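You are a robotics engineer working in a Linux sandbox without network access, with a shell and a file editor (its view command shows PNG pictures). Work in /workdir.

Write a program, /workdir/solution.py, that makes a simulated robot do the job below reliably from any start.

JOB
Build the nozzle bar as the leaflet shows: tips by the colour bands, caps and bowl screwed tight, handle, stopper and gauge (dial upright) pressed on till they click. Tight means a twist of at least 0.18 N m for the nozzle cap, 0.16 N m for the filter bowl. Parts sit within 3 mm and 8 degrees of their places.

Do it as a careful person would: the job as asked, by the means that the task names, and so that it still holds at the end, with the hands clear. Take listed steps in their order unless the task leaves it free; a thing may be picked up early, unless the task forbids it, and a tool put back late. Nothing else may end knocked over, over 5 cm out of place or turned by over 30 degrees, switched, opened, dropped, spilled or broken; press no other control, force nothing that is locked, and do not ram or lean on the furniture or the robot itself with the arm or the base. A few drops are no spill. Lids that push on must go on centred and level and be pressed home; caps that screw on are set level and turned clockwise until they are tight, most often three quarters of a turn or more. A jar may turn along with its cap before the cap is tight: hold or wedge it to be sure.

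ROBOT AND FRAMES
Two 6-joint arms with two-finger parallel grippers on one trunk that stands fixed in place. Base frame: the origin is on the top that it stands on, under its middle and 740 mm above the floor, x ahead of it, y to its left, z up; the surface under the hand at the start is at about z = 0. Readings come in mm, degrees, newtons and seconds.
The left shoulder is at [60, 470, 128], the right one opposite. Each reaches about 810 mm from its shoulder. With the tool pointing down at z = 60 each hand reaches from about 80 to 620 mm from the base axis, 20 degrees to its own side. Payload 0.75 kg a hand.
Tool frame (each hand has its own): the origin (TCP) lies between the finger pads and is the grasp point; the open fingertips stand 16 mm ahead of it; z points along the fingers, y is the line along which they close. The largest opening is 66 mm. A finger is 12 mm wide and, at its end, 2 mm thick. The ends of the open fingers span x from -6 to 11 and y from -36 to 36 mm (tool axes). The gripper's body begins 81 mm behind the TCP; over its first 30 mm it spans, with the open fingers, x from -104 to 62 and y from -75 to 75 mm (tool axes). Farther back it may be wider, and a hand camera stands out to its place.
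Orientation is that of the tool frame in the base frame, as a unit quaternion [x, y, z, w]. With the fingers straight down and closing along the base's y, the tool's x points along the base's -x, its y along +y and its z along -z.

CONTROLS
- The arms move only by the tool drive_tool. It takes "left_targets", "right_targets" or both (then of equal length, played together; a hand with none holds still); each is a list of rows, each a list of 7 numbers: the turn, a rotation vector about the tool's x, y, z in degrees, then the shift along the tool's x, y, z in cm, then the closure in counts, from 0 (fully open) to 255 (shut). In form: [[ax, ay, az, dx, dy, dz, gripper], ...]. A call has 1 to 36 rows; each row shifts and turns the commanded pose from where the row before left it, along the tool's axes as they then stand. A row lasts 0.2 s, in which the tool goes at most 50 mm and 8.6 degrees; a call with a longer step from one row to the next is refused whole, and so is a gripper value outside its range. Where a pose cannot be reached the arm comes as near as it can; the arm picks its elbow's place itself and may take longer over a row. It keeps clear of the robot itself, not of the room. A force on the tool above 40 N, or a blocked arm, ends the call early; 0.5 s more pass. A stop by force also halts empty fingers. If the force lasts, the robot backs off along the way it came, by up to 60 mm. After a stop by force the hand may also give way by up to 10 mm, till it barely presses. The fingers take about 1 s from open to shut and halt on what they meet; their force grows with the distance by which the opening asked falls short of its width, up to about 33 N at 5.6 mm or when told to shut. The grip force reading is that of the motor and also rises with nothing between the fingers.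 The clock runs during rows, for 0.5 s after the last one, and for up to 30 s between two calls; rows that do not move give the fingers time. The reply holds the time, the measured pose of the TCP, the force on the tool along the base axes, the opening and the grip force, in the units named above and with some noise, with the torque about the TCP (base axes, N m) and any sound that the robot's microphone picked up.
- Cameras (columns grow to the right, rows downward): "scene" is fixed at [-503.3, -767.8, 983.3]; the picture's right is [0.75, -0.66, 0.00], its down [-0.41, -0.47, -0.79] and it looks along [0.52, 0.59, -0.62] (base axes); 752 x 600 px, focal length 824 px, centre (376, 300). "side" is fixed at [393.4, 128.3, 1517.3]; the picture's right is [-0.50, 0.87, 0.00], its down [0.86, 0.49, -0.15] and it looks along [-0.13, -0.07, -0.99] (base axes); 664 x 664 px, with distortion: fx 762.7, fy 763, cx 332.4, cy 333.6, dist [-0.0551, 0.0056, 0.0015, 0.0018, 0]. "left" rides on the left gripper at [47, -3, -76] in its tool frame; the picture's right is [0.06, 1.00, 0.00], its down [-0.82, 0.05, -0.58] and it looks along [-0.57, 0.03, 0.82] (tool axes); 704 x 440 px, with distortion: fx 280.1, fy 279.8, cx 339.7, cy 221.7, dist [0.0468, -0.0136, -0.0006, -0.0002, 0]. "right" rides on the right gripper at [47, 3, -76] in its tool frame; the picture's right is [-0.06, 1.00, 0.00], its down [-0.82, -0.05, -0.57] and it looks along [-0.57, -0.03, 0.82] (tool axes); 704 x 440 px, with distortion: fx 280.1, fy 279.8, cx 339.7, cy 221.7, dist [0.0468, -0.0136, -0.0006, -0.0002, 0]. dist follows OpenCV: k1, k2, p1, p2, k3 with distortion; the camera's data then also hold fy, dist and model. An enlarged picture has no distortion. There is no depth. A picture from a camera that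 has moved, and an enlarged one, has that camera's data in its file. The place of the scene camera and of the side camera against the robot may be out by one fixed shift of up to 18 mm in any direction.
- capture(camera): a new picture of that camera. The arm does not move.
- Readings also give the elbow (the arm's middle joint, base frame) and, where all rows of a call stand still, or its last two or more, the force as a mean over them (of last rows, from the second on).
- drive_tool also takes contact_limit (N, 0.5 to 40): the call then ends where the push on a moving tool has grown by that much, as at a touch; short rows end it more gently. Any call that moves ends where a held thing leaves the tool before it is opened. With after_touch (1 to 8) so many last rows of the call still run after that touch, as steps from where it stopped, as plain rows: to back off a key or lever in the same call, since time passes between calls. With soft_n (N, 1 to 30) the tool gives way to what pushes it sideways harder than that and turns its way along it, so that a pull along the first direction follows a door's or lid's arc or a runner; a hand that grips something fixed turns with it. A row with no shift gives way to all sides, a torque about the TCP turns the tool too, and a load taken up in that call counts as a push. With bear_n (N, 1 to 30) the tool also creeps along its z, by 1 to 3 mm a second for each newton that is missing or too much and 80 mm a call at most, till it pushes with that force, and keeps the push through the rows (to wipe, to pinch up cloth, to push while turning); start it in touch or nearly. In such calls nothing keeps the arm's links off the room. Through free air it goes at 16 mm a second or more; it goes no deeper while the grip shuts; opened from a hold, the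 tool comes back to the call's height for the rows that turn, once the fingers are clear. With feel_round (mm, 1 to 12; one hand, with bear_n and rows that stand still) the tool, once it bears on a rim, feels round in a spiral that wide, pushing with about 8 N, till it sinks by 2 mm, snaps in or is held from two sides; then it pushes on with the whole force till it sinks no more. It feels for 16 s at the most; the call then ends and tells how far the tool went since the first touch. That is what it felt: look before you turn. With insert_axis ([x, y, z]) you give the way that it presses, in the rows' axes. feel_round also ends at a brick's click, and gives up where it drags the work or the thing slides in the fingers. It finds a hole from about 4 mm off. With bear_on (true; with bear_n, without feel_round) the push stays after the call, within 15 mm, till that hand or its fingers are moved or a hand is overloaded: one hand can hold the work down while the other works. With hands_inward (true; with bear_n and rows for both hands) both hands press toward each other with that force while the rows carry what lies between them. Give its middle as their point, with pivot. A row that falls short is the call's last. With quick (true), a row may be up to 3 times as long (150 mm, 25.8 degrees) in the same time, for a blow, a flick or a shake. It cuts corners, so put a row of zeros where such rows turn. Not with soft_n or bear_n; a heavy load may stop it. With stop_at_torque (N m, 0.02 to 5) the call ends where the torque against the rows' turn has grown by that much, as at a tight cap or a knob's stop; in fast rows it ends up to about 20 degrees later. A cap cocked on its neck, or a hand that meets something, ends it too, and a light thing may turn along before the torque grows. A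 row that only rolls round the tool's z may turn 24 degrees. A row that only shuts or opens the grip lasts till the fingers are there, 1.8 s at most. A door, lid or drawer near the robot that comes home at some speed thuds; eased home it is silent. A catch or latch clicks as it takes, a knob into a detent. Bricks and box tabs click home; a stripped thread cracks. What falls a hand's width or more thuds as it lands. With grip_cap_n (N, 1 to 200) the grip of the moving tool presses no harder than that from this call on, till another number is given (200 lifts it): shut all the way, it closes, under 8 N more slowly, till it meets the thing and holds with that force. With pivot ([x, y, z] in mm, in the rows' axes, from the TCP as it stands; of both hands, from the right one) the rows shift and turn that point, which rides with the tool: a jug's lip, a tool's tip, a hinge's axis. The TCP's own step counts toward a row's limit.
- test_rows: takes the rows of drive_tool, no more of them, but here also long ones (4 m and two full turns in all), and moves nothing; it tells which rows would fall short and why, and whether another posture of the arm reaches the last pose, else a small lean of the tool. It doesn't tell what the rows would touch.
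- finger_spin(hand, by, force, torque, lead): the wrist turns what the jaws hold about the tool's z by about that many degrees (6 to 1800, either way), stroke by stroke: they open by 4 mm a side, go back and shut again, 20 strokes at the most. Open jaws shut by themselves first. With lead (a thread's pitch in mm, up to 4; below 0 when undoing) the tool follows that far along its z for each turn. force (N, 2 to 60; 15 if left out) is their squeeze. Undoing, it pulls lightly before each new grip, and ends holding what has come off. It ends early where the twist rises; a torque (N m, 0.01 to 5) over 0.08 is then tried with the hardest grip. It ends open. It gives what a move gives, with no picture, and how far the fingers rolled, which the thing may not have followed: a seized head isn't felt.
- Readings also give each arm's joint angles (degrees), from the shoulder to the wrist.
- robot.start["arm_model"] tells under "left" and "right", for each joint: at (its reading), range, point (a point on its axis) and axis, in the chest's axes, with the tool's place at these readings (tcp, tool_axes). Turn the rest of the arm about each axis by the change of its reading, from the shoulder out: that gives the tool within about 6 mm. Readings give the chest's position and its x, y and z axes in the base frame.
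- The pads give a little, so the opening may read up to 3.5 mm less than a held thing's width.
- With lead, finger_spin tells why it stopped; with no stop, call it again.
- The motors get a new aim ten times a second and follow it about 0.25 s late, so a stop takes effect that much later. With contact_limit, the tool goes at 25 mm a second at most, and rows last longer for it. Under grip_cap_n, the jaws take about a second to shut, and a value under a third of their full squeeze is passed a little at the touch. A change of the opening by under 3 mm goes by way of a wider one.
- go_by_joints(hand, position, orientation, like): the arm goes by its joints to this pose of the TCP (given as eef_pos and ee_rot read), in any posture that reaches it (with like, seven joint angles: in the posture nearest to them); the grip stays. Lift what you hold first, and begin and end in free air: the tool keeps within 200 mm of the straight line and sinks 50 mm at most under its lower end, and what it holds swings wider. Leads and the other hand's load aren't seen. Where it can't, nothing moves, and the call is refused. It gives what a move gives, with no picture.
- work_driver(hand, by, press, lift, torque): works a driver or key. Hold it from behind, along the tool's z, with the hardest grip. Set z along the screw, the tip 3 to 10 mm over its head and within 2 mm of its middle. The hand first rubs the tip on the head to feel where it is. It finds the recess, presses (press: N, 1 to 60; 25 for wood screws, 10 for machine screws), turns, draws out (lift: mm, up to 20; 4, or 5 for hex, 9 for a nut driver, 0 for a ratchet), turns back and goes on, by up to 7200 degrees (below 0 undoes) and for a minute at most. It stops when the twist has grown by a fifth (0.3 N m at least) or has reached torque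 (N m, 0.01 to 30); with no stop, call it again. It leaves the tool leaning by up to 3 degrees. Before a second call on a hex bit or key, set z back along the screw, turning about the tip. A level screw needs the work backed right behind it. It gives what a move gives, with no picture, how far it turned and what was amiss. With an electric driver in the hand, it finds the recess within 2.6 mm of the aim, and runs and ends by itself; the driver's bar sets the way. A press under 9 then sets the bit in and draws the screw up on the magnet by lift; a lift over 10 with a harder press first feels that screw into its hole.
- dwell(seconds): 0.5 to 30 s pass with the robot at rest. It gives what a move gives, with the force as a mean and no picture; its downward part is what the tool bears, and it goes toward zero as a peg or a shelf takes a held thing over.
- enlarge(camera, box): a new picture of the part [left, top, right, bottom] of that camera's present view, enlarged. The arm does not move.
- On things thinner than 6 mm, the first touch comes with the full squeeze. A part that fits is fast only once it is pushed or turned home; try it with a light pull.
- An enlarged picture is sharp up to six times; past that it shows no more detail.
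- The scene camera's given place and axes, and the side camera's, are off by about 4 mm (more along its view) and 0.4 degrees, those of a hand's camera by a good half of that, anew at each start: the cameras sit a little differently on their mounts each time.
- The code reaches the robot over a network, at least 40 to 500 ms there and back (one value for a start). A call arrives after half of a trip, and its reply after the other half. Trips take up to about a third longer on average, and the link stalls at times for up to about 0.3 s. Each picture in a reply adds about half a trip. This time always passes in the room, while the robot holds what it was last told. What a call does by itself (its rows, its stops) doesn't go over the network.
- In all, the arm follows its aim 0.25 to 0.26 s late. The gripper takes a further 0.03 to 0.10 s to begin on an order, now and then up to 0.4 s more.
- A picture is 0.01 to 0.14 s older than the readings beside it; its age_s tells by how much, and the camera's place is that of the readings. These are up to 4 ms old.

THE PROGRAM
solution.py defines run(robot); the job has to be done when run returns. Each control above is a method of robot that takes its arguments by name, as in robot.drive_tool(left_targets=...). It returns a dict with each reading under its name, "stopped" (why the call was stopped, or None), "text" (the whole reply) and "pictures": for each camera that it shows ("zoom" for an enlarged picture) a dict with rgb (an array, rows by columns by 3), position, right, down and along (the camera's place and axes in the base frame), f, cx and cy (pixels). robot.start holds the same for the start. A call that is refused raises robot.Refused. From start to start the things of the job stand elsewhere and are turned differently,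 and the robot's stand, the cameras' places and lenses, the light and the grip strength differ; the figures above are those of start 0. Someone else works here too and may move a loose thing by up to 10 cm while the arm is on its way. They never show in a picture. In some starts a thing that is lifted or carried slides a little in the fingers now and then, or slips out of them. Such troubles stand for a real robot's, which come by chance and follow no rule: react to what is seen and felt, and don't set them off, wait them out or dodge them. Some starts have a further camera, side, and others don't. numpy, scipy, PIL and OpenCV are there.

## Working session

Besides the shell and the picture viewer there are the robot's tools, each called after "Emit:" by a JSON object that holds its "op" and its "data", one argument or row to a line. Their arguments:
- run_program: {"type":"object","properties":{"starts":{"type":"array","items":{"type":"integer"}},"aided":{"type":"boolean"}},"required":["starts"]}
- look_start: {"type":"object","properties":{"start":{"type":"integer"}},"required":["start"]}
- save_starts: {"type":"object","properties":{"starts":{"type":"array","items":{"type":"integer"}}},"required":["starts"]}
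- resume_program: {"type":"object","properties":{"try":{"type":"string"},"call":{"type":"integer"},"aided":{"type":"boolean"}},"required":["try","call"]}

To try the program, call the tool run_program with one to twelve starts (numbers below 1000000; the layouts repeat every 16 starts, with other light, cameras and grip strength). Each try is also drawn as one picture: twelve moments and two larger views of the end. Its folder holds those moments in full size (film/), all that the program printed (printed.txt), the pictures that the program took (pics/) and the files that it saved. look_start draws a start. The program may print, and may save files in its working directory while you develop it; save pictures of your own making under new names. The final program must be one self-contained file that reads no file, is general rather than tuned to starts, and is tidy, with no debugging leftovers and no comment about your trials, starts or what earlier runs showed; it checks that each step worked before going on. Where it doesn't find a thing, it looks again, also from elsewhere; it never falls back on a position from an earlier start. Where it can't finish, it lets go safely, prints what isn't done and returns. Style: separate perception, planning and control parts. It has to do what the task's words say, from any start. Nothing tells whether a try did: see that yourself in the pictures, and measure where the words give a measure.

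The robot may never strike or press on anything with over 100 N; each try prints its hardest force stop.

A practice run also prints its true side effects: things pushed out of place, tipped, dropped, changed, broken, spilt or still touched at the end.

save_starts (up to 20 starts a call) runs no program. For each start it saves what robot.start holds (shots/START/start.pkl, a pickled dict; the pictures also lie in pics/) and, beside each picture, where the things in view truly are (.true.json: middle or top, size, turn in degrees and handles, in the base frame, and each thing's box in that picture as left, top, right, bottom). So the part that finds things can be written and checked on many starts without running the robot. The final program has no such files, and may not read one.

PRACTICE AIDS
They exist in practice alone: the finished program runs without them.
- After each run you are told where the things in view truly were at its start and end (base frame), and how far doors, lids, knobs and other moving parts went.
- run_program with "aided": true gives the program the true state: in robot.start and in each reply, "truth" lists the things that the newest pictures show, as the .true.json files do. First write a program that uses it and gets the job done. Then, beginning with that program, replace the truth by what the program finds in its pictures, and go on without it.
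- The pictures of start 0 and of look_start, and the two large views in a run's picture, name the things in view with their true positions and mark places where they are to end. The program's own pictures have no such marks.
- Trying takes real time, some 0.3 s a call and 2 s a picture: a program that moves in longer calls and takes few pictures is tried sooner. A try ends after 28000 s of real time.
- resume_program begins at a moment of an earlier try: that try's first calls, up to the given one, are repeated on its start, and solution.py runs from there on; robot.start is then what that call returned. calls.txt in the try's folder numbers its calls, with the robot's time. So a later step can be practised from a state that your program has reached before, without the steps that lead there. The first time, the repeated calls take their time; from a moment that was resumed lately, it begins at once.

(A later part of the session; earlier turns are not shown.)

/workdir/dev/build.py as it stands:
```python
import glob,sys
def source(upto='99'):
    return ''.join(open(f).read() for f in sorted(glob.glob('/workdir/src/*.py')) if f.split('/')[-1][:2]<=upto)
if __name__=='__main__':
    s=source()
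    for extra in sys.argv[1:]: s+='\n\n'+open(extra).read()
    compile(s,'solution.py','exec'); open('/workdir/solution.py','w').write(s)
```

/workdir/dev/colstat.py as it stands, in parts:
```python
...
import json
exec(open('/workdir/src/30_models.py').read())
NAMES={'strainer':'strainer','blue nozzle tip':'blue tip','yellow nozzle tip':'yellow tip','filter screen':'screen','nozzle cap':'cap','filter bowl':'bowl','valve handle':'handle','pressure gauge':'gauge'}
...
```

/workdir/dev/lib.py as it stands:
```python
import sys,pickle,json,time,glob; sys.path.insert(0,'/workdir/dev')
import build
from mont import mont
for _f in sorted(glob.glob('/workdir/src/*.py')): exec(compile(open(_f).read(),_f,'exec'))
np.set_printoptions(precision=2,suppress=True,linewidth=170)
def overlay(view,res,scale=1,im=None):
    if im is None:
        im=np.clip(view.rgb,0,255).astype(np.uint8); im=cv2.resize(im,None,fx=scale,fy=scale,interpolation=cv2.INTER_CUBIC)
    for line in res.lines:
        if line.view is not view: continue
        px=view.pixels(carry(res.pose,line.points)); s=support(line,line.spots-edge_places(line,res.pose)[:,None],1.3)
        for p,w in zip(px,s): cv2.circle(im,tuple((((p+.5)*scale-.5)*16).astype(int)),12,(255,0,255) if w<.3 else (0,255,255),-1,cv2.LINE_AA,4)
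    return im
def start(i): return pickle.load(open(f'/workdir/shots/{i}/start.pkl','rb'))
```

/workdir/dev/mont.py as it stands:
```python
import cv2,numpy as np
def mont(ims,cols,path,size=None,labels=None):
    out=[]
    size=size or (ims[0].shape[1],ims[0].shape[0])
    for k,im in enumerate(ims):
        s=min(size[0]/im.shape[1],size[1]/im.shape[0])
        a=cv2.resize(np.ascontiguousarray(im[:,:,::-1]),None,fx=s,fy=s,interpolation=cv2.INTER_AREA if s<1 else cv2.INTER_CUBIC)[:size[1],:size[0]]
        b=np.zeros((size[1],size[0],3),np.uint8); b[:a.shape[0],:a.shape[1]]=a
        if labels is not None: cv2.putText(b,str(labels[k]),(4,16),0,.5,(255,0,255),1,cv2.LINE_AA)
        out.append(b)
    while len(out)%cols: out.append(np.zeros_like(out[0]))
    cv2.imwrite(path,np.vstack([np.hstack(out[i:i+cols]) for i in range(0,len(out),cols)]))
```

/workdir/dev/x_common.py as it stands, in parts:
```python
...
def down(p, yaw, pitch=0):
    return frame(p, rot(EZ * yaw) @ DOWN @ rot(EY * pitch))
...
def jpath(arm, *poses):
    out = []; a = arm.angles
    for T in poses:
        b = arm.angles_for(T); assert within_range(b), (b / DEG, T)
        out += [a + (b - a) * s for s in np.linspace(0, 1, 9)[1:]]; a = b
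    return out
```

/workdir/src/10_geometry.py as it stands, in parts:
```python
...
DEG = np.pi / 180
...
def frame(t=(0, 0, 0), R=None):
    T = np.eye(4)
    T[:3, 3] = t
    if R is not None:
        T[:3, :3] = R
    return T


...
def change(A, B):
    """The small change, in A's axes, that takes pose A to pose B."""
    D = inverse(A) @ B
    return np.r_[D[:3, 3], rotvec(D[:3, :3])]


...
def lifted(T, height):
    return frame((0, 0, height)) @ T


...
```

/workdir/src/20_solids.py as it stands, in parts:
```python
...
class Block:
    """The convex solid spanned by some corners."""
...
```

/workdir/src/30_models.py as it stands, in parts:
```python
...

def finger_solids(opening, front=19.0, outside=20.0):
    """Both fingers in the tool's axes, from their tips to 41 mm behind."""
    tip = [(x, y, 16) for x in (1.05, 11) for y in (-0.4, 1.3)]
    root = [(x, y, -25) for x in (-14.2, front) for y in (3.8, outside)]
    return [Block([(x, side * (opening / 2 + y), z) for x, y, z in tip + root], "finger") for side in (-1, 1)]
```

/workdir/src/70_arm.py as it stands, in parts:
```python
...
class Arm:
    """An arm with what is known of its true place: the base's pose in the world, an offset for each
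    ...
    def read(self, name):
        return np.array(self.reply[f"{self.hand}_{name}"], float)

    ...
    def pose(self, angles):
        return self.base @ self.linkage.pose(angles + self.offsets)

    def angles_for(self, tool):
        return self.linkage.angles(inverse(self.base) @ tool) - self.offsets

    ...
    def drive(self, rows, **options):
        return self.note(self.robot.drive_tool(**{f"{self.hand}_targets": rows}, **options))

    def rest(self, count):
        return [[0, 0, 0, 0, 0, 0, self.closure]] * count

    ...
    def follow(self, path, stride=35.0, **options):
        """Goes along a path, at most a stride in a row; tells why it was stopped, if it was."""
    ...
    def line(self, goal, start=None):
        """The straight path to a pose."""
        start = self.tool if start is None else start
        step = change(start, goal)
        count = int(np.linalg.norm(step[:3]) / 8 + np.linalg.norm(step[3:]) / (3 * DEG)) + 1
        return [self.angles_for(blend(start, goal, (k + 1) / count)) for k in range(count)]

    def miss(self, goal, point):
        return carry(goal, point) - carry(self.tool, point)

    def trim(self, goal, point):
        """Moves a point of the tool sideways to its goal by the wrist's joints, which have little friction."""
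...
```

View /workdir/pics/a.png

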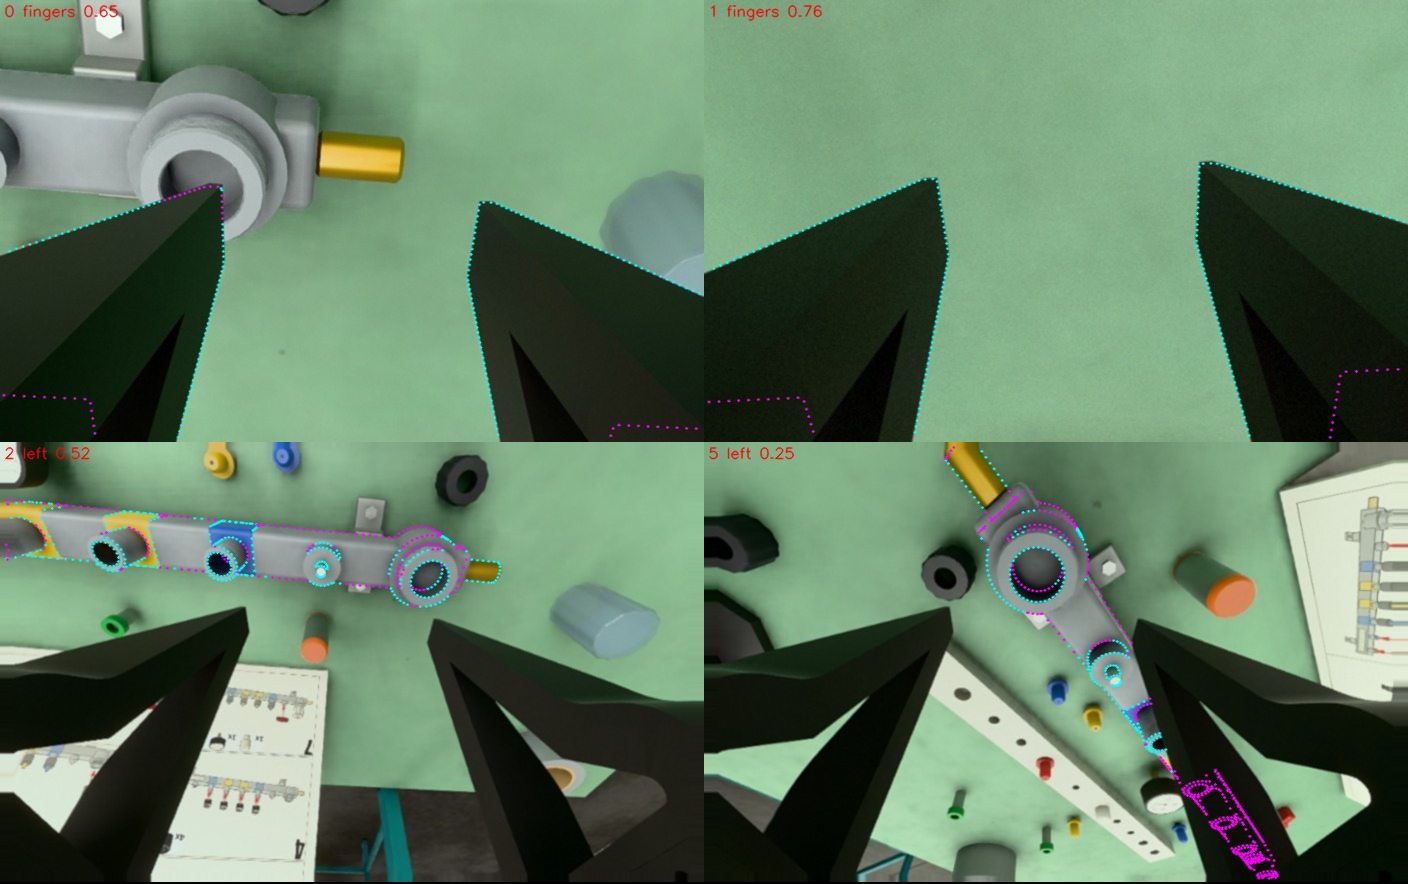

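```bash
cd /workdir && python3 - <<'E'
p='/workdir/src/30_models.py'; s=open(p).read()
s=s[:s.index('def finger_solids')]+'''def finger_solids(opening, *sections):
    """Both fingers in the tool's axes; a section is (z, least and most x, least and most y)."""
    return [Block([(x, side * (opening / 2 + y), z) for z, xs, ys in pair for x in xs for y in ys], "finger")
            for side in (-1, 1) for pair in zip(sections, sections[1:])]


FINGER_TIP = (16, (-1.45, 8.5), (-0.4, 1.3))
FINGER_OUTLINE = (FINGER_TIP, (-25, (-16.7, 10.8), (3.8, 35.6)))
FINGER_BULK = (FINGER_TIP, (-25, (-17, 17), (3.5, 20)), (-62, (-35, 33), (5, 27)))
'''
open(p,'w').write(s)
E
cat > dev/x1.py <<'E'
def run(robot):
    arms = {h: Arm(robot, h) for h in ('left', 'right')}
    rng = np.random.default_rng(0); log = []
    for h, arm in arms.items():
        s = 1 if h == 'left' else -1
        for p in ((370, s * 150, 160), (400, s * 60, 150)):
            T = down(p, 0)
            arm.follow(jpath(arm, lifted(T, 30)))
            arm.follow(arm.line(T), 12.)
            for k in range(14):
                G = frame(np.r_[rng.normal(size=2) * (1 if k % 2 else .5), 0]) @ arm.tool
                a0, t0 = arm.angles, arm.trail; m0 = arm.miss(G, (0, 0, 0))
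                old = arm.follow; want = []
                arm.follow = lambda path, *a: (want.append(path[-1]), old(path, *a))[1]
                arm.trim(G, (0, 0, 0)); arm.follow = old
                print(h, 'm0', m0[:2], 'm1', arm.miss(G, (0, 0, 0)), 'want', (want[0] - a0)[3:] / DEG, 'got', (arm.angles - a0) / DEG, 'trail', t0[3:] / DEG)
            for k in range(6):
                G = lifted(arm.tool, -5); a0 = arm.angles; w = arm.angles_for(G)
                arm.follow(arm.line(G), 3.)
                print('  down', arm.miss(G, (0, 0, 0)), 'want', (w - a0) / DEG, 'got', (arm.angles - a0) / DEG)
        arm.follow(jpath(arm, down((300, s * 380, 240), 0)))
E
python3 dev/build.py dev/x_common.py dev/x1.py
```

```text
(no output)
```

Emit:
{"op": "run_program", "data": {
  "starts": [0]
}}

```text
start 0: the program ran to its end; ended at 125 s after 90 calls; force stops 0; side effects: none; picture: runs/011_start0/film.png
truly, at the start (base frame, mm): strainer middle [107.0, 161.0, 16.0], turned 35.0 degrees; strainer middle [453.0, 75.0, 16.0], turned 58.0 degrees; strainer middle [138.0, 17.0, 16.0], turned 44.0 degrees; strainer middle [268.0, -390.0, 16.0], turned 162.0 degrees; blue nozzle tip middle [310.0, 233.0, 13.0], turned 104.0 degrees; blue nozzle tip middle [298.0, -90.0, 13.0], turned -14.0 degrees; yellow nozzle tip middle [318.0, 185.0, 13.0], turned 144.0 degrees; yellow nozzle tip middle [185.0, 16.0, 13.0], turned -104.0 degrees; filter screen middle [446.0, 262.0, 29.0], turned -154.0 degrees; nozzle cap middle [219.0, 457.0, 12.0], turned -47.0 degrees; nozzle cap middle [313.0, 363.0, 12.0], turned -160.0 degrees; nozzle cap middle [297.0, -269.0, 12.0], turned 55.0 degrees; nozzle cap middle [147.0, -261.0, 12.0], turned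 -154.0 degrees; filter bowl middle [405.0, 519.0, 30.0], turned -80.0 degrees; valve handle middle [415.0, -152.0, 8.0], turned 41.0 degrees; pressure gauge middle [323.0, 50.0, 20.0], turned -85.0 degrees
truly, at the end (base frame, mm): strainer middle [107.0, 161.0, 16.0], turned 35.0 degrees; strainer middle [453.0, 75.0, 16.0], turned 58.0 degrees; strainer middle [138.0, 17.0, 16.0], turned 44.0 degrees; strainer middle [268.0, -390.0, 16.0], turned 162.0 degrees; blue nozzle tip middle [310.0, 233.0, 13.0], turned 104.0 degrees; blue nozzle tip middle [298.0, -90.0, 13.0], turned -14.0 degrees; yellow nozzle tip middle [318.0, 185.0, 13.0], turned 144.0 degrees; yellow nozzle tip middle [185.0, 16.0, 13.0], turned -104.0 degrees; filter screen middle [446.0, 262.0, 29.0], turned -154.0 degrees; nozzle cap middle [219.0, 457.0, 12.0], turned -47.0 degrees; nozzle cap middle [313.0, 363.0, 12.0], turned -160.0 degrees; nozzle cap middle [297.0, -269.0, 12.0], turned 55.0 degrees; nozzle cap middle [147.0, -261.0, 12.0], turned -154.0 degrees; filter bowl middle [405.0, 519.0, 30.0], turned -80.0 degrees; valve handle middle [415.0, -152.0, 8.0], turned 41.0 degrees; pressure gauge middle [323.0, 50.0, 20.0], turned -85.0 degrees
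-0.   -0.13 -0.01] trail [ 0.08 -0.06 -0.25]
right m0 [0.58 1.29] m1 [ 1.3  -0.18  0.15] want [ 0.11 -0.39  0.01] got [ 0.04 -0.17  0.32  0.31 -0.5   0.02] trail [ 0.08  0.06 -0.23]
right m0 [-0.38  0.84] m1 [-0.2  -0.62 -0.2 ] want [ 0.24 -0.12  0.02] got [-0.01 -0.02  0.    0.33 -0.3  -0.04] trail [-0.08  0.05 -0.24]
right m0 [-0.29  1.57] m1 [ 0.24  0.79 -0.06] want [ 0.35 -0.3   0.03] got [-0.02 -0.01  0.    0.31 -0.08  0.  ] trail [-0.01  0.06 -0.19]
right m0 [-0.22 -0.37] m1 [-0.25 -0.93  0.76] want [-0.02  0.12 -0.  ] got [ 0.02 -0.03  0.21  0.03 -0.32  0.01] trail [ 0.08 -0.06 -0.16]
right m0 [0.25 1.03] m1 [ 0.64 -0.08 -0.13] want [ 0.13 -0.27  0.01] got [ 0.01 -0.02  0.02  0.27 -0.19  0.01] trail [-0.08  0.06 -0.17]
right m0 [ 0.08 -0.29] m1 [ 0.12 -0.18  0.24] want [-0.07  0.05 -0.  ] got [-0.   -0.04  0.11 -0.   -0.07 -0.11] trail [-0.06 -0.06 -0.17]
right m0 [-1.34 -1.4 ] m1 [ 0.03 -0.09  0.33] want [0.04 0.55 0.  ] got [ 0.02 -0.23  0.48  0.02  0.09  0.01] trail [-0.08  0.06 -0.07]
right m0 [0.25 0.49] m1 [ 0.73  0.98 -0.19] want [ 0.03 -0.16  0.  ] got [ 0.   -0.02 -0.01  0.01  0.2   0.  ] trail [ 0.08  0.06 -0.07]
right m0 [-0.16 -1.07] m1 [ 0.43 -0.26 -0.12] want [-0.16  0.27 -0.01] got [ 0.01 -0.04  0.05 -0.05  0.24 -0.1 ] trail [ 0.08 -0.06 -0.07]
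right m0 [ 0.44 -0.64] m1 [ 0.5  -0.57 -0.21] want [-0.21  0.06 -0.02] got [ 0.   -0.   -0.03 -0.    0.06 -0.1 ] trail [-0.08  0.06  0.02]
right m0 [-0.71  0.62] m1 [-0.58  0.66 -0.18] want [ 0.27 -0.01  0.02] got [ 0.01 -0.02  0.01  0.    0.02  0.  ] trail [-0.08  0.06  0.11]
right m0 [-1.13  0.19] m1 [ 0.73  0.53 -0.48] want [0.29 0.16 0.02] got [ 0.02 -0.02 -0.05  0.3   0.46  0.02] trail [0.08 0.03 0.12]
right m0 [-0.58  0.11] m1 [-1.32 -0.17 -0.35] want [0.15 0.08 0.01] got [-0.05 -0.05  0.02  0.02 -0.21 -0.08] trail [ 0.06 -0.06  0.13]
  down [ 1.65  1.19 -0.2 ] want [ 0.   -0.09  1.12 -0.   -1.03 -0.03] got [ 0.04 -0.23  1.33  0.05 -0.67  0.01]
  down [-0.45 -0.63 -1.7 ] want [ 0.   -0.06  1.06 -0.   -1.   -0.03] got [ 0.01 -0.3   1.17 -0.01 -1.33 -0.01]
  down [ 0.14  0.12 -0.42] want [ 0.   -0.04  1.02 -0.   -0.98 -0.03] got [-0.01 -0.18  1.2   0.02 -1.11 -0.01]
  down [0.1  0.27 1.32] want [ 0.   -0.01  0.97 -0.   -0.96 -0.03] got [ 0.   -0.07  1.34 -0.03 -1.25 -0.01]
  down [1.57 0.14 1.71] want [ 0.    0.02  0.92  0.   -0.94 -0.03] got [ 0.02 -0.06  1.39  0.26 -1.11 -0.07]
  down [ 0.32  0.92 -1.63] want [ 0.    0.05  0.87  0.   -0.92 -0.03] got [-0.02 -0.04  0.72 -0.04 -0.49  0.05]
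```

```bash
cd /workdir && head -62 runs/011_start0/printed.txt
```

```text
left m0 [ 0.06 -0.07] m1 [-0.08 -0.24  0.5 ] want [ 0.   -0.03 -0.  ] got [-0.03  0.    0.09  0.01 -0.1  -0.01] trail [-0.08 -0.06 -0.25]
left m0 [0.64 0.1 ] m1 [ 0.4  -0.26 -0.04] want [-0.15 -0.11  0.02] got [-0.06 -0.01 -0.    0.02  0.03 -0.09] trail [-0.08  0.02 -0.24]
left m0 [-0.27  0.18] m1 [-0.28  0.03  0.21] want [ 0.02  0.09 -0.  ] got [-0.01 -0.01  0.05 -0.01 -0.04 -0.  ] trail [-0.08 -0.06 -0.13]
left m0 [1.3  0.95] m1 [ 0.17 -0.3   0.33] want [-0.46 -0.07  0.06] got [ 0.01  0.02  0.03 -0.5  -0.    0.09] trail [ 0.08  0.06 -0.13]
left m0 [-0.35 -0.63] m1 [-0.48 -0.59  0.13] want [ 0.2  -0.06 -0.02] got [-0.01 -0.    0.03 -0.   -0.06  0.1 ] trail [-0.04 -0.06  0.22]
left m0 [-0.62  0.04] m1 [-0.72  0.11  0.21] want [ 0.12  0.13 -0.01] got [ 0.01  0.04 -0.01 -0.02 -0.01  0.11] trail [ 0.08 -0.06  0.09]
left m0 [-1.16 -0.11] m1 [ 0.47 -0.2   0.18] want [ 0.26  0.21 -0.03] got [-0.03 -0.01  0.04  0.4   0.29  0.01] trail [ 0.08  0.06 -0.03]
left m0 [-1.25 -0.73] m1 [0.6  0.41 0.73] want [ 0.41  0.1  -0.05] got [-0.    0.01  0.12  0.62 -0.01  0.01] trail [-0.06 -0.02 -0.08]
left m0 [-0.27 -0.16] m1 [ 0.77  0.4  -0.14] want [ 0.09  0.02 -0.01] got [ 0.01 -0.   -0.02  0.31  0.12 -0.01] trail [-0.08  0.06 -0.25]
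left m0 [0.41 1.04] m1 [0.6  0.85 0.12] want [-0.3   0.13  0.03] got [-0.   -0.01  0.03  0.01  0.04 -0.04] trail [-0.08 -0.03 -0.25]
left m0 [-0.06  0.68] m1 [ 0.46 -2.16  0.05] want [-0.12  0.15  0.01] got [-0.01  0.01  0.01 -0.44  0.68 -0.02] trail [-0.08  0.06 -0.17]
left m0 [-0.67  0.35] m1 [-0.67  0.35  0.  ] want [ 0.07  0.21 -0.01] got [0. 0. 0. 0. 0. 0.] trail [ 0.08 -0.06 -0.13]
left m0 [0.45 0.05] m1 [ 0.48 -0.12  0.16] want [-0.1  -0.08  0.01] got [-0.02  0.02  0.    0.01  0.04  0.04] trail [ 0.08  0.06 -0.14]
left m0 [-0.74 -0.92] m1 [ 0.59 -0.62  0.06] want [ 0.34 -0.04 -0.04] got [ 0.01  0.    0.01  0.32  0.19 -0.07] trail [-0.08 -0.06 -0.16]
  down [-0.19 -0.03 -0.57] want [ 0.    0.14  0.75  0.   -0.89 -0.01] got [-0.02 -0.01  0.86  0.   -1.07  0.03]
  down [-0.48  0.46 -1.2 ] want [ 0.    0.15  0.74  0.   -0.89 -0.01] got [ 0.    0.08  0.62 -0.01 -0.94 -0.04]
  down [ 0.41 -0.33  0.92] want [-0.    0.16  0.72  0.   -0.88 -0.01] got [ 0.01  0.23  0.8   0.   -0.83 -0.  ]
  down [-0.27 -0.11  1.09] want [ 0.    0.18  0.7   0.   -0.88 -0.01] got [-0.03  0.17  0.92  0.   -1.2   0.02]
  down [ 0.16 -0.24  0.86] want [ 0.    0.2   0.67  0.   -0.87 -0.01] got [-0.    0.15  0.91 -0.   -1.1  -0.01]
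  down [ 0.2  -0.53  0.48] want [ 0.    0.22  0.65  0.   -0.87 -0.01] got [-0.02  0.13  0.88 -0.01 -1.02 -0.01]
left m0 [-0.23  0.11] m1 [ 0.21 -0.16  0.17] want [0.03 0.07 0.  ] got [ 0.02 -0.17  0.34  0.01 -0.17  0.01] trail [-0.08 -0.06 -0.25]
left m0 [-1.01 -0.21] m1 [-0.17  0.02 -0.26] want [0.26 0.14 0.02] got [ 0.07 -0.07  0.07  0.05  0.04 -0.02] trail [ 0.08  0.06 -0.25]
left m0 [-0.08  0.27] m1 [ 0.09  0.36 -0.17] want [-0.03  0.07 -0.  ] got [ 0.02 -0.02 -0.    0.01  0.01  0.01] trail [ 0.08  0.06 -0.21]
left m0 [0.21 0.36] m1 [ 0.77 -0.01  0.22] want [-0.11  0.04 -0.01] got [-0.   -0.09  0.2   0.07  0.    0.  ] trail [-0.08  0.06 -0.22]
left m0 [-0.33 -0.06] m1 [ 0.6  -0.27 -0.08] want [0.08 0.05 0.01] got [ 0.03 -0.08  0.13  0.1   0.1  -0.03] trail [-0.08  0.06 -0.23]
left m0 [0.78 1.49] m1 [ 1.09 -0.02 -0.33] want [-0.45  0.19 -0.04] got [-0.01 -0.02 -0.02 -0.19  0.41 -0.14] trail [ 0.07  0.01 -0.2 ]
left m0 [-0.63  0.76] m1 [-0.85 -0.27 -0.22] want [0.   0.28 0.  ] got [ 0.02 -0.02 -0.   -0.28  0.19 -0.04] trail [-0.08 -0.06 -0.15]
left m0 [1.35 0.78] m1 [0.24 0.69 0.57] want [-0.44 -0.07 -0.04] got [ 0.01 -0.07  0.23 -0.29 -0.39 -0.11] trail [ 0.08  0.06 -0.11]
left m0 [ 0.13 -0.16] m1 [ 0.46 -0.61 -0.15] want [-0.   -0.06 -0.  ] got [-0.01 -0.03  0.02  0.01  0.14 -0.07] trail [-0.08  0.06 -0.18]
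left m0 [1.46 1.96] m1 [ 1.03 -1.11 -0.7 ] want [-0.68  0.17 -0.06] got [ 0.01  0.02 -0.15 -0.7   0.74 -0.23] trail [-0.08 -0.06 -0.12]
left m0 [0.9  0.66] m1 [ 0.05  0.18 -0.49] want [-0.32 -0.02 -0.03] got [ 0.02 -0.   -0.08 -0.34  0.02 -0.  ] trail [-0.07 -0.06 -0.08]
left m0 [ 0.36 -1.21] m1 [-1.73  1.29  0.05] want [ 0.14 -0.33  0.01] got [-0.01 -0.04  0.07  0.03 -1.    0.  ] trail [-0.07 -0.06 -0.11]
left m0 [-0.    0.33] m1 [ 0.05 -0.79 -0.19] want [-0.06  0.07 -0.01] got [-0.   -0.05  0.05 -0.18  0.21 -0.01] trail [ 0.08  0.06 -0.1 ]
left m0 [-1.29  0.4 ] m1 [ 1.07 -1.25 -0.22] want [0.21 0.32 0.02] got [ 0.02 -0.01 -0.02  0.17  0.81  0.01] trail [ 0.04 -0.06 -0.1 ]
  down [ 0.19 -0.   -0.54] want [ 0.   -0.1   1.14  0.   -1.04  0.03] got [ 0.02 -0.15  1.12  0.   -0.99  0.02]
  down [ 0.02 -0.31 -1.25] want [ 0.   -0.07  1.09  0.   -1.01  0.03] got [-0.02 -0.15  0.98 -0.   -0.85  0.  ]
  down [-0.29  0.64 -0.54] want [-0.   -0.05  1.04  0.   -0.99  0.03] got [ 0.02 -0.04  0.91  0.   -1.06  0.02]
  down [ 0.4  -0.3   1.19] want [ 0.   -0.03  1.    0.   -0.98  0.03] got [ 0.01 -0.06  1.29  0.   -1.12 -0.02]
  down [0.13 0.08 0.71] want [ 0.    0.    0.95  0.   -0.95  0.03] got [-0.01 -0.34  1.69  0.08 -1.7   0.01]
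  down [ 0.89 -1.44 -0.1 ] want [ 0.    0.04  0.89 -0.   -0.93  0.03] got [ 0.01 -0.03  1.   -0.1  -0.56  0.01]
right m0 [0.21 0.35] m1 [-0.32  0.06  2.15] want [ 0.03 -0.11 -0.  ] got [-0.02  0.1   0.26 -0.01 -0.46 -0.01] trail [-0.08 -0.06  0.25]
right m0 [-1.18 -0.66] m1 [-0.24  0.76  0.25] want [ 0.11  0.37 -0.01] got [-0.05  0.01  0.03  0.01  0.45  0.09] trail [0.08 0.06 0.25]
right m0 [-0.22 -0.58] m1 [ 0.04 -0.3   0.15] want [-0.07  0.16  0.01] got [ 0.01  0.01  0.02 -0.02  0.09  0.  ] trail [ 0.08 -0.02  0.15]
right m0 [ 1.74 -0.5 ] m1 [0.91 0.11 0.35] want [-0.46 -0.25  0.05] got [ 0.    0.    0.06 -0.3  -0.11  0.01] trail [-0.08  0.06  0.15]
right m0 [ 0.16 -0.13] m1 [-0.62  1.02  0.24] want [-0.06 -0.01  0.01] got [-0.03 -0.    0.05 -0.32  0.02  0.11] trail [-0.08 -0.06  0.25]
right m0 [1.58 1.32] m1 [-0.05  0.81  0.09] want [-0.06 -0.59  0.01] got [ 0.02 -0.02  0.05 -0.28 -0.5   0.29] trail [ 0.08 -0.06  0.15]
right m0 [ 0.32 -1.1 ] m1 [ 0.16 -1.24  0.21] want [-0.29  0.16  0.04] got [ 0.01  0.04 -0.02 -0.03 -0.02  0.  ] trail [ 0.08 -0.06 -0.14]
right m0 [0.05 0.68] m1 [-0.06  0.85  0.08] want [ 0.13 -0.15 -0.02] got [-0.01  0.    0.01 -0.04  0.   -0.  ] trail [-0.08  0.06 -0.1 ]
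right m0 [ 0.5  -0.31] m1 [ 0.43 -0.3   0.08] want [-0.17 -0.04  0.02] got [-0.01  0.01 -0.   -0.   -0.01 -0.  ] trail [ 0.08 -0.06 -0.12]
right m0 [ 1.82 -1.32] m1 [-0.14  0.57  0.12] want [-0.64 -0.09  0.08] got [-0.02  0.03 -0.01 -0.74  0.01  0.15] trail [-0.08 -0.06 -0.1 ]
right m0 [-0.33  0.47] m1 [-1.35 -0.55  0.16] want [ 0.16 -0.03 -0.02] got [-0.   -0.01  0.05 -0.   -0.48  0.11] trail [ 0.01 -0.06  0.18]
right m0 [0.05 2.  ] m1 [-1.02  1.27  0.11] want [ 0.39 -0.42 -0.05] got [-0.03  0.01  0.01 -0.01 -0.38 -0.01] trail [0.08 0.06 0.05]
right m0 [ 0.09 -0.32] m1 [ 0.09 -0.32  0.17] want [-0.08  0.05  0.01] got [-0.    0.02  0.01  0.   -0.01  0.  ] trail [ 0.08 -0.06 -0.25]
right m0 [-0.38 -1.09] m1 [ 1.12  0.16 -0.04] want [-0.14  0.3   0.02] got [ 0.02 -0.05  0.05  0.01  0.48  0.01] trail [-0.08  0.06 -0.24]
  down [0.58 0.48 0.31] want [-0.    0.13  0.77 -0.   -0.9   0.02] got [-0.    0.05  0.94  0.03 -0.9   0.01]
  down [0.57 1.03 0.95] want [ 0.    0.15  0.75 -0.   -0.89  0.02] got [-0.03 -0.01  1.17 -0.04 -1.1   0.  ]
  down [1.11 1.21 1.95] want [ 0.    0.16  0.72 -0.   -0.89  0.02] got [-0.01  0.26  0.96  0.   -0.71  0.01]
  down [0.76 0.78 1.82] want [ 0.    0.18  0.7  -0.   -0.88  0.02] got [-0.    0.05  1.25  0.   -1.29  0.01]
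  down [1.51 1.64 2.94] want [-0.    0.2   0.67 -0.   -0.87  0.02] got [-0.    0.25  1.18 -0.01 -0.91 -0.03]
  down [1.29 1.41 3.09] want [-0.    0.23  0.64 -0.01 -0.86  0.02] got [-0.    0.4   0.99 -0.02 -0.81  0.01]
right m0 [-0.64  0.32] m1 [ 0.1  -0.23  0.03] want [0.2  0.05 0.02] got [ 0.1  -0.09  0.16 -0.   -0.13 -0.01] trail [ 0.08 -0.06 -0.25]
right m0 [0.58 1.29] m1 [ 1.3  -0.18  0.15] want [ 0.11 -0.39  0.01] got [ 0.04 -0.17  0.32  0.31 -0.5   0.02] trail [ 0.08  0.06 -0.23]
```

```bash
cd /workdir && cat > dev/x1.py <<'E'
def run(robot):
    arm = Arm(robot, 'left'); log = {}
    T = down((370, 150, 160), 0)
    arm.follow(jpath(arm, lifted(T, 30))); arm.follow(arm.line(T), 12.)
    def seq(name, dq, n, split=1, hold=1):
        Q = [arm.angles]; C = [np.zeros(6)]; q0 = arm.angles
        for k in range(3 * n):
            d = np.array(dq) * DEG * (1 if k < n or k >= 2.5 * n else -1)
            st = change(arm.linkage.pose(q0 + C[-1]), arm.linkage.pose(q0 + C[-1] + d / split))
            arm.drive([[*map(float, st[3:] / DEG), *map(float, st[:3] / 10), 0]] * split + arm.rest(hold))
            Q.append(arm.angles); C.append(C[-1] + d)
        log[name] = (np.array(C) / DEG, (np.array(Q) - q0) / DEG)
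    seq('hold', [0, 0, 0, 0, 0, 0], 4)
    seq('wrist', [0, 0, 0, 0, .07, 0], 16)
    seq('twist', [0, 0, 0, .07, 0, 0], 16)
    seq('wrist big', [0, 0, 0, .4, .4, 0], 8)
    seq('wrist big slow', [0, 0, 0, .4, .4, 0], 8, 6)
    seq('waist elbow', [.1, 0, .12, 0, 0, 0], 14)
    pickle.dump(log, open('log.pkl', 'wb'))
E
python3 dev/build.py dev/x_common.py dev/x1.py
cat > dev/plot.py <<'E'
import numpy as np,cv2
COL=[(200,0,0),(0,150,0),(0,0,220),(200,0,200),(0,150,200),(90,90,90)]
def plot(series,title='',size=(520,300),x=None):
    W,H=size; im=np.full((H,W,3),255,np.uint8); lo=min(np.min(s[0]) for s in series); hi=max(np.max(s[0]) for s in series)+1e-6
    for y,c,style in series:
        xs=np.linspace(10,W-10,len(y)); p=np.c_[xs,H-12-(np.array(y)-lo)/(hi-lo)*(H-36)].astype(np.int32)
        cv2.polylines(im,[p],False,COL[c%6],1,cv2.LINE_AA)
        if style: [cv2.circle(im,tuple(map(int,q)),2,COL[c%6],-1) for q in p]
    cv2.putText(im,'%s [%.2f %.2f]'%(title,lo,hi),(4,14),0,.45,(0,0,0),1,cv2.LINE_AA); return im
E
```

```text
(no output)
```

Emit:
{"op": "run_program", "data": {
  "starts": [0]
}}

```text
start 0: the program ran to its end; ended at 267 s after 200 calls; force stops 0; side effects: none; picture: runs/012_start0/film.png
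truly, at the start (base frame, mm): strainer middle [107.0, 161.0, 16.0], turned 35.0 degrees; strainer middle [453.0, 75.0, 16.0], turned 58.0 degrees; strainer middle [138.0, 17.0, 16.0], turned 44.0 degrees; strainer middle [268.0, -390.0, 16.0], turned 162.0 degrees; blue nozzle tip middle [310.0, 233.0, 13.0], turned 104.0 degrees; blue nozzle tip middle [298.0, -90.0, 13.0], turned -14.0 degrees; yellow nozzle tip middle [318.0, 185.0, 13.0], turned 144.0 degrees; yellow nozzle tip middle [185.0, 16.0, 13.0], turned -104.0 degrees; filter screen middle [446.0, 262.0, 29.0], turned -154.0 degrees; nozzle cap middle [219.0, 457.0, 12.0], turned -47.0 degrees; nozzle cap middle [313.0, 363.0, 12.0], turned -160.0 degrees; nozzle cap middle [297.0, -269.0, 12.0], turned 55.0 degrees; nozzle cap middle [147.0, -261.0, 12.0], turned -154.0 degrees; filter bowl middle [405.0, 519.0, 30.0], turned -80.0 degrees; valve handle middle [415.0, -152.0, 8.0], turned 41.0 degrees; pressure gauge middle [323.0, 50.0, 20.0], turned -85.0 degrees
truly, at the end (base frame, mm): strainer middle [107.0, 161.0, 16.0], turned 35.0 degrees; strainer middle [453.0, 75.0, 16.0], turned 58.0 degrees; strainer middle [138.0, 17.0, 16.0], turned 44.0 degrees; strainer middle [268.0, -390.0, 16.0], turned 162.0 degrees; blue nozzle tip middle [310.0, 233.0, 13.0], turned 104.0 degrees; blue nozzle tip middle [298.0, -90.0, 13.0], turned -14.0 degrees; yellow nozzle tip middle [318.0, 185.0, 13.0], turned 144.0 degrees; yellow nozzle tip middle [185.0, 16.0, 13.0], turned -104.0 degrees; filter screen middle [446.0, 262.0, 29.0], turned -154.0 degrees; nozzle cap middle [219.0, 457.0, 12.0], turned -47.0 degrees; nozzle cap middle [313.0, 363.0, 12.0], turned -160.0 degrees; nozzle cap middle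 [297.0, -269.0, 12.0], turned 55.0 degrees; nozzle cap middle [147.0, -261.0, 12.0], turned -154.0 degrees; filter bowl middle [405.0, 519.0, 30.0], turned -80.0 degrees; valve handle middle [415.0, -152.0, 8.0], turned 41.0 degrees; pressure gauge middle [323.0, 50.0, 20.0], turned -85.0 degrees
```

```bash
cd /workdir/dev && python3 - <<'E'
from lib import *
from plot import plot
L=pickle.load(open('../runs/012_start0/log.pkl','rb'))
mont([plot([(C[:,j],j,0) for j in range(6) if C[:,j].any()]+[(Q[:,j],j,1) for j in range(6)],k) for k,(C,Q) in L.items()],3,'../pics/a.png')
E
```

```text
(no output)
```

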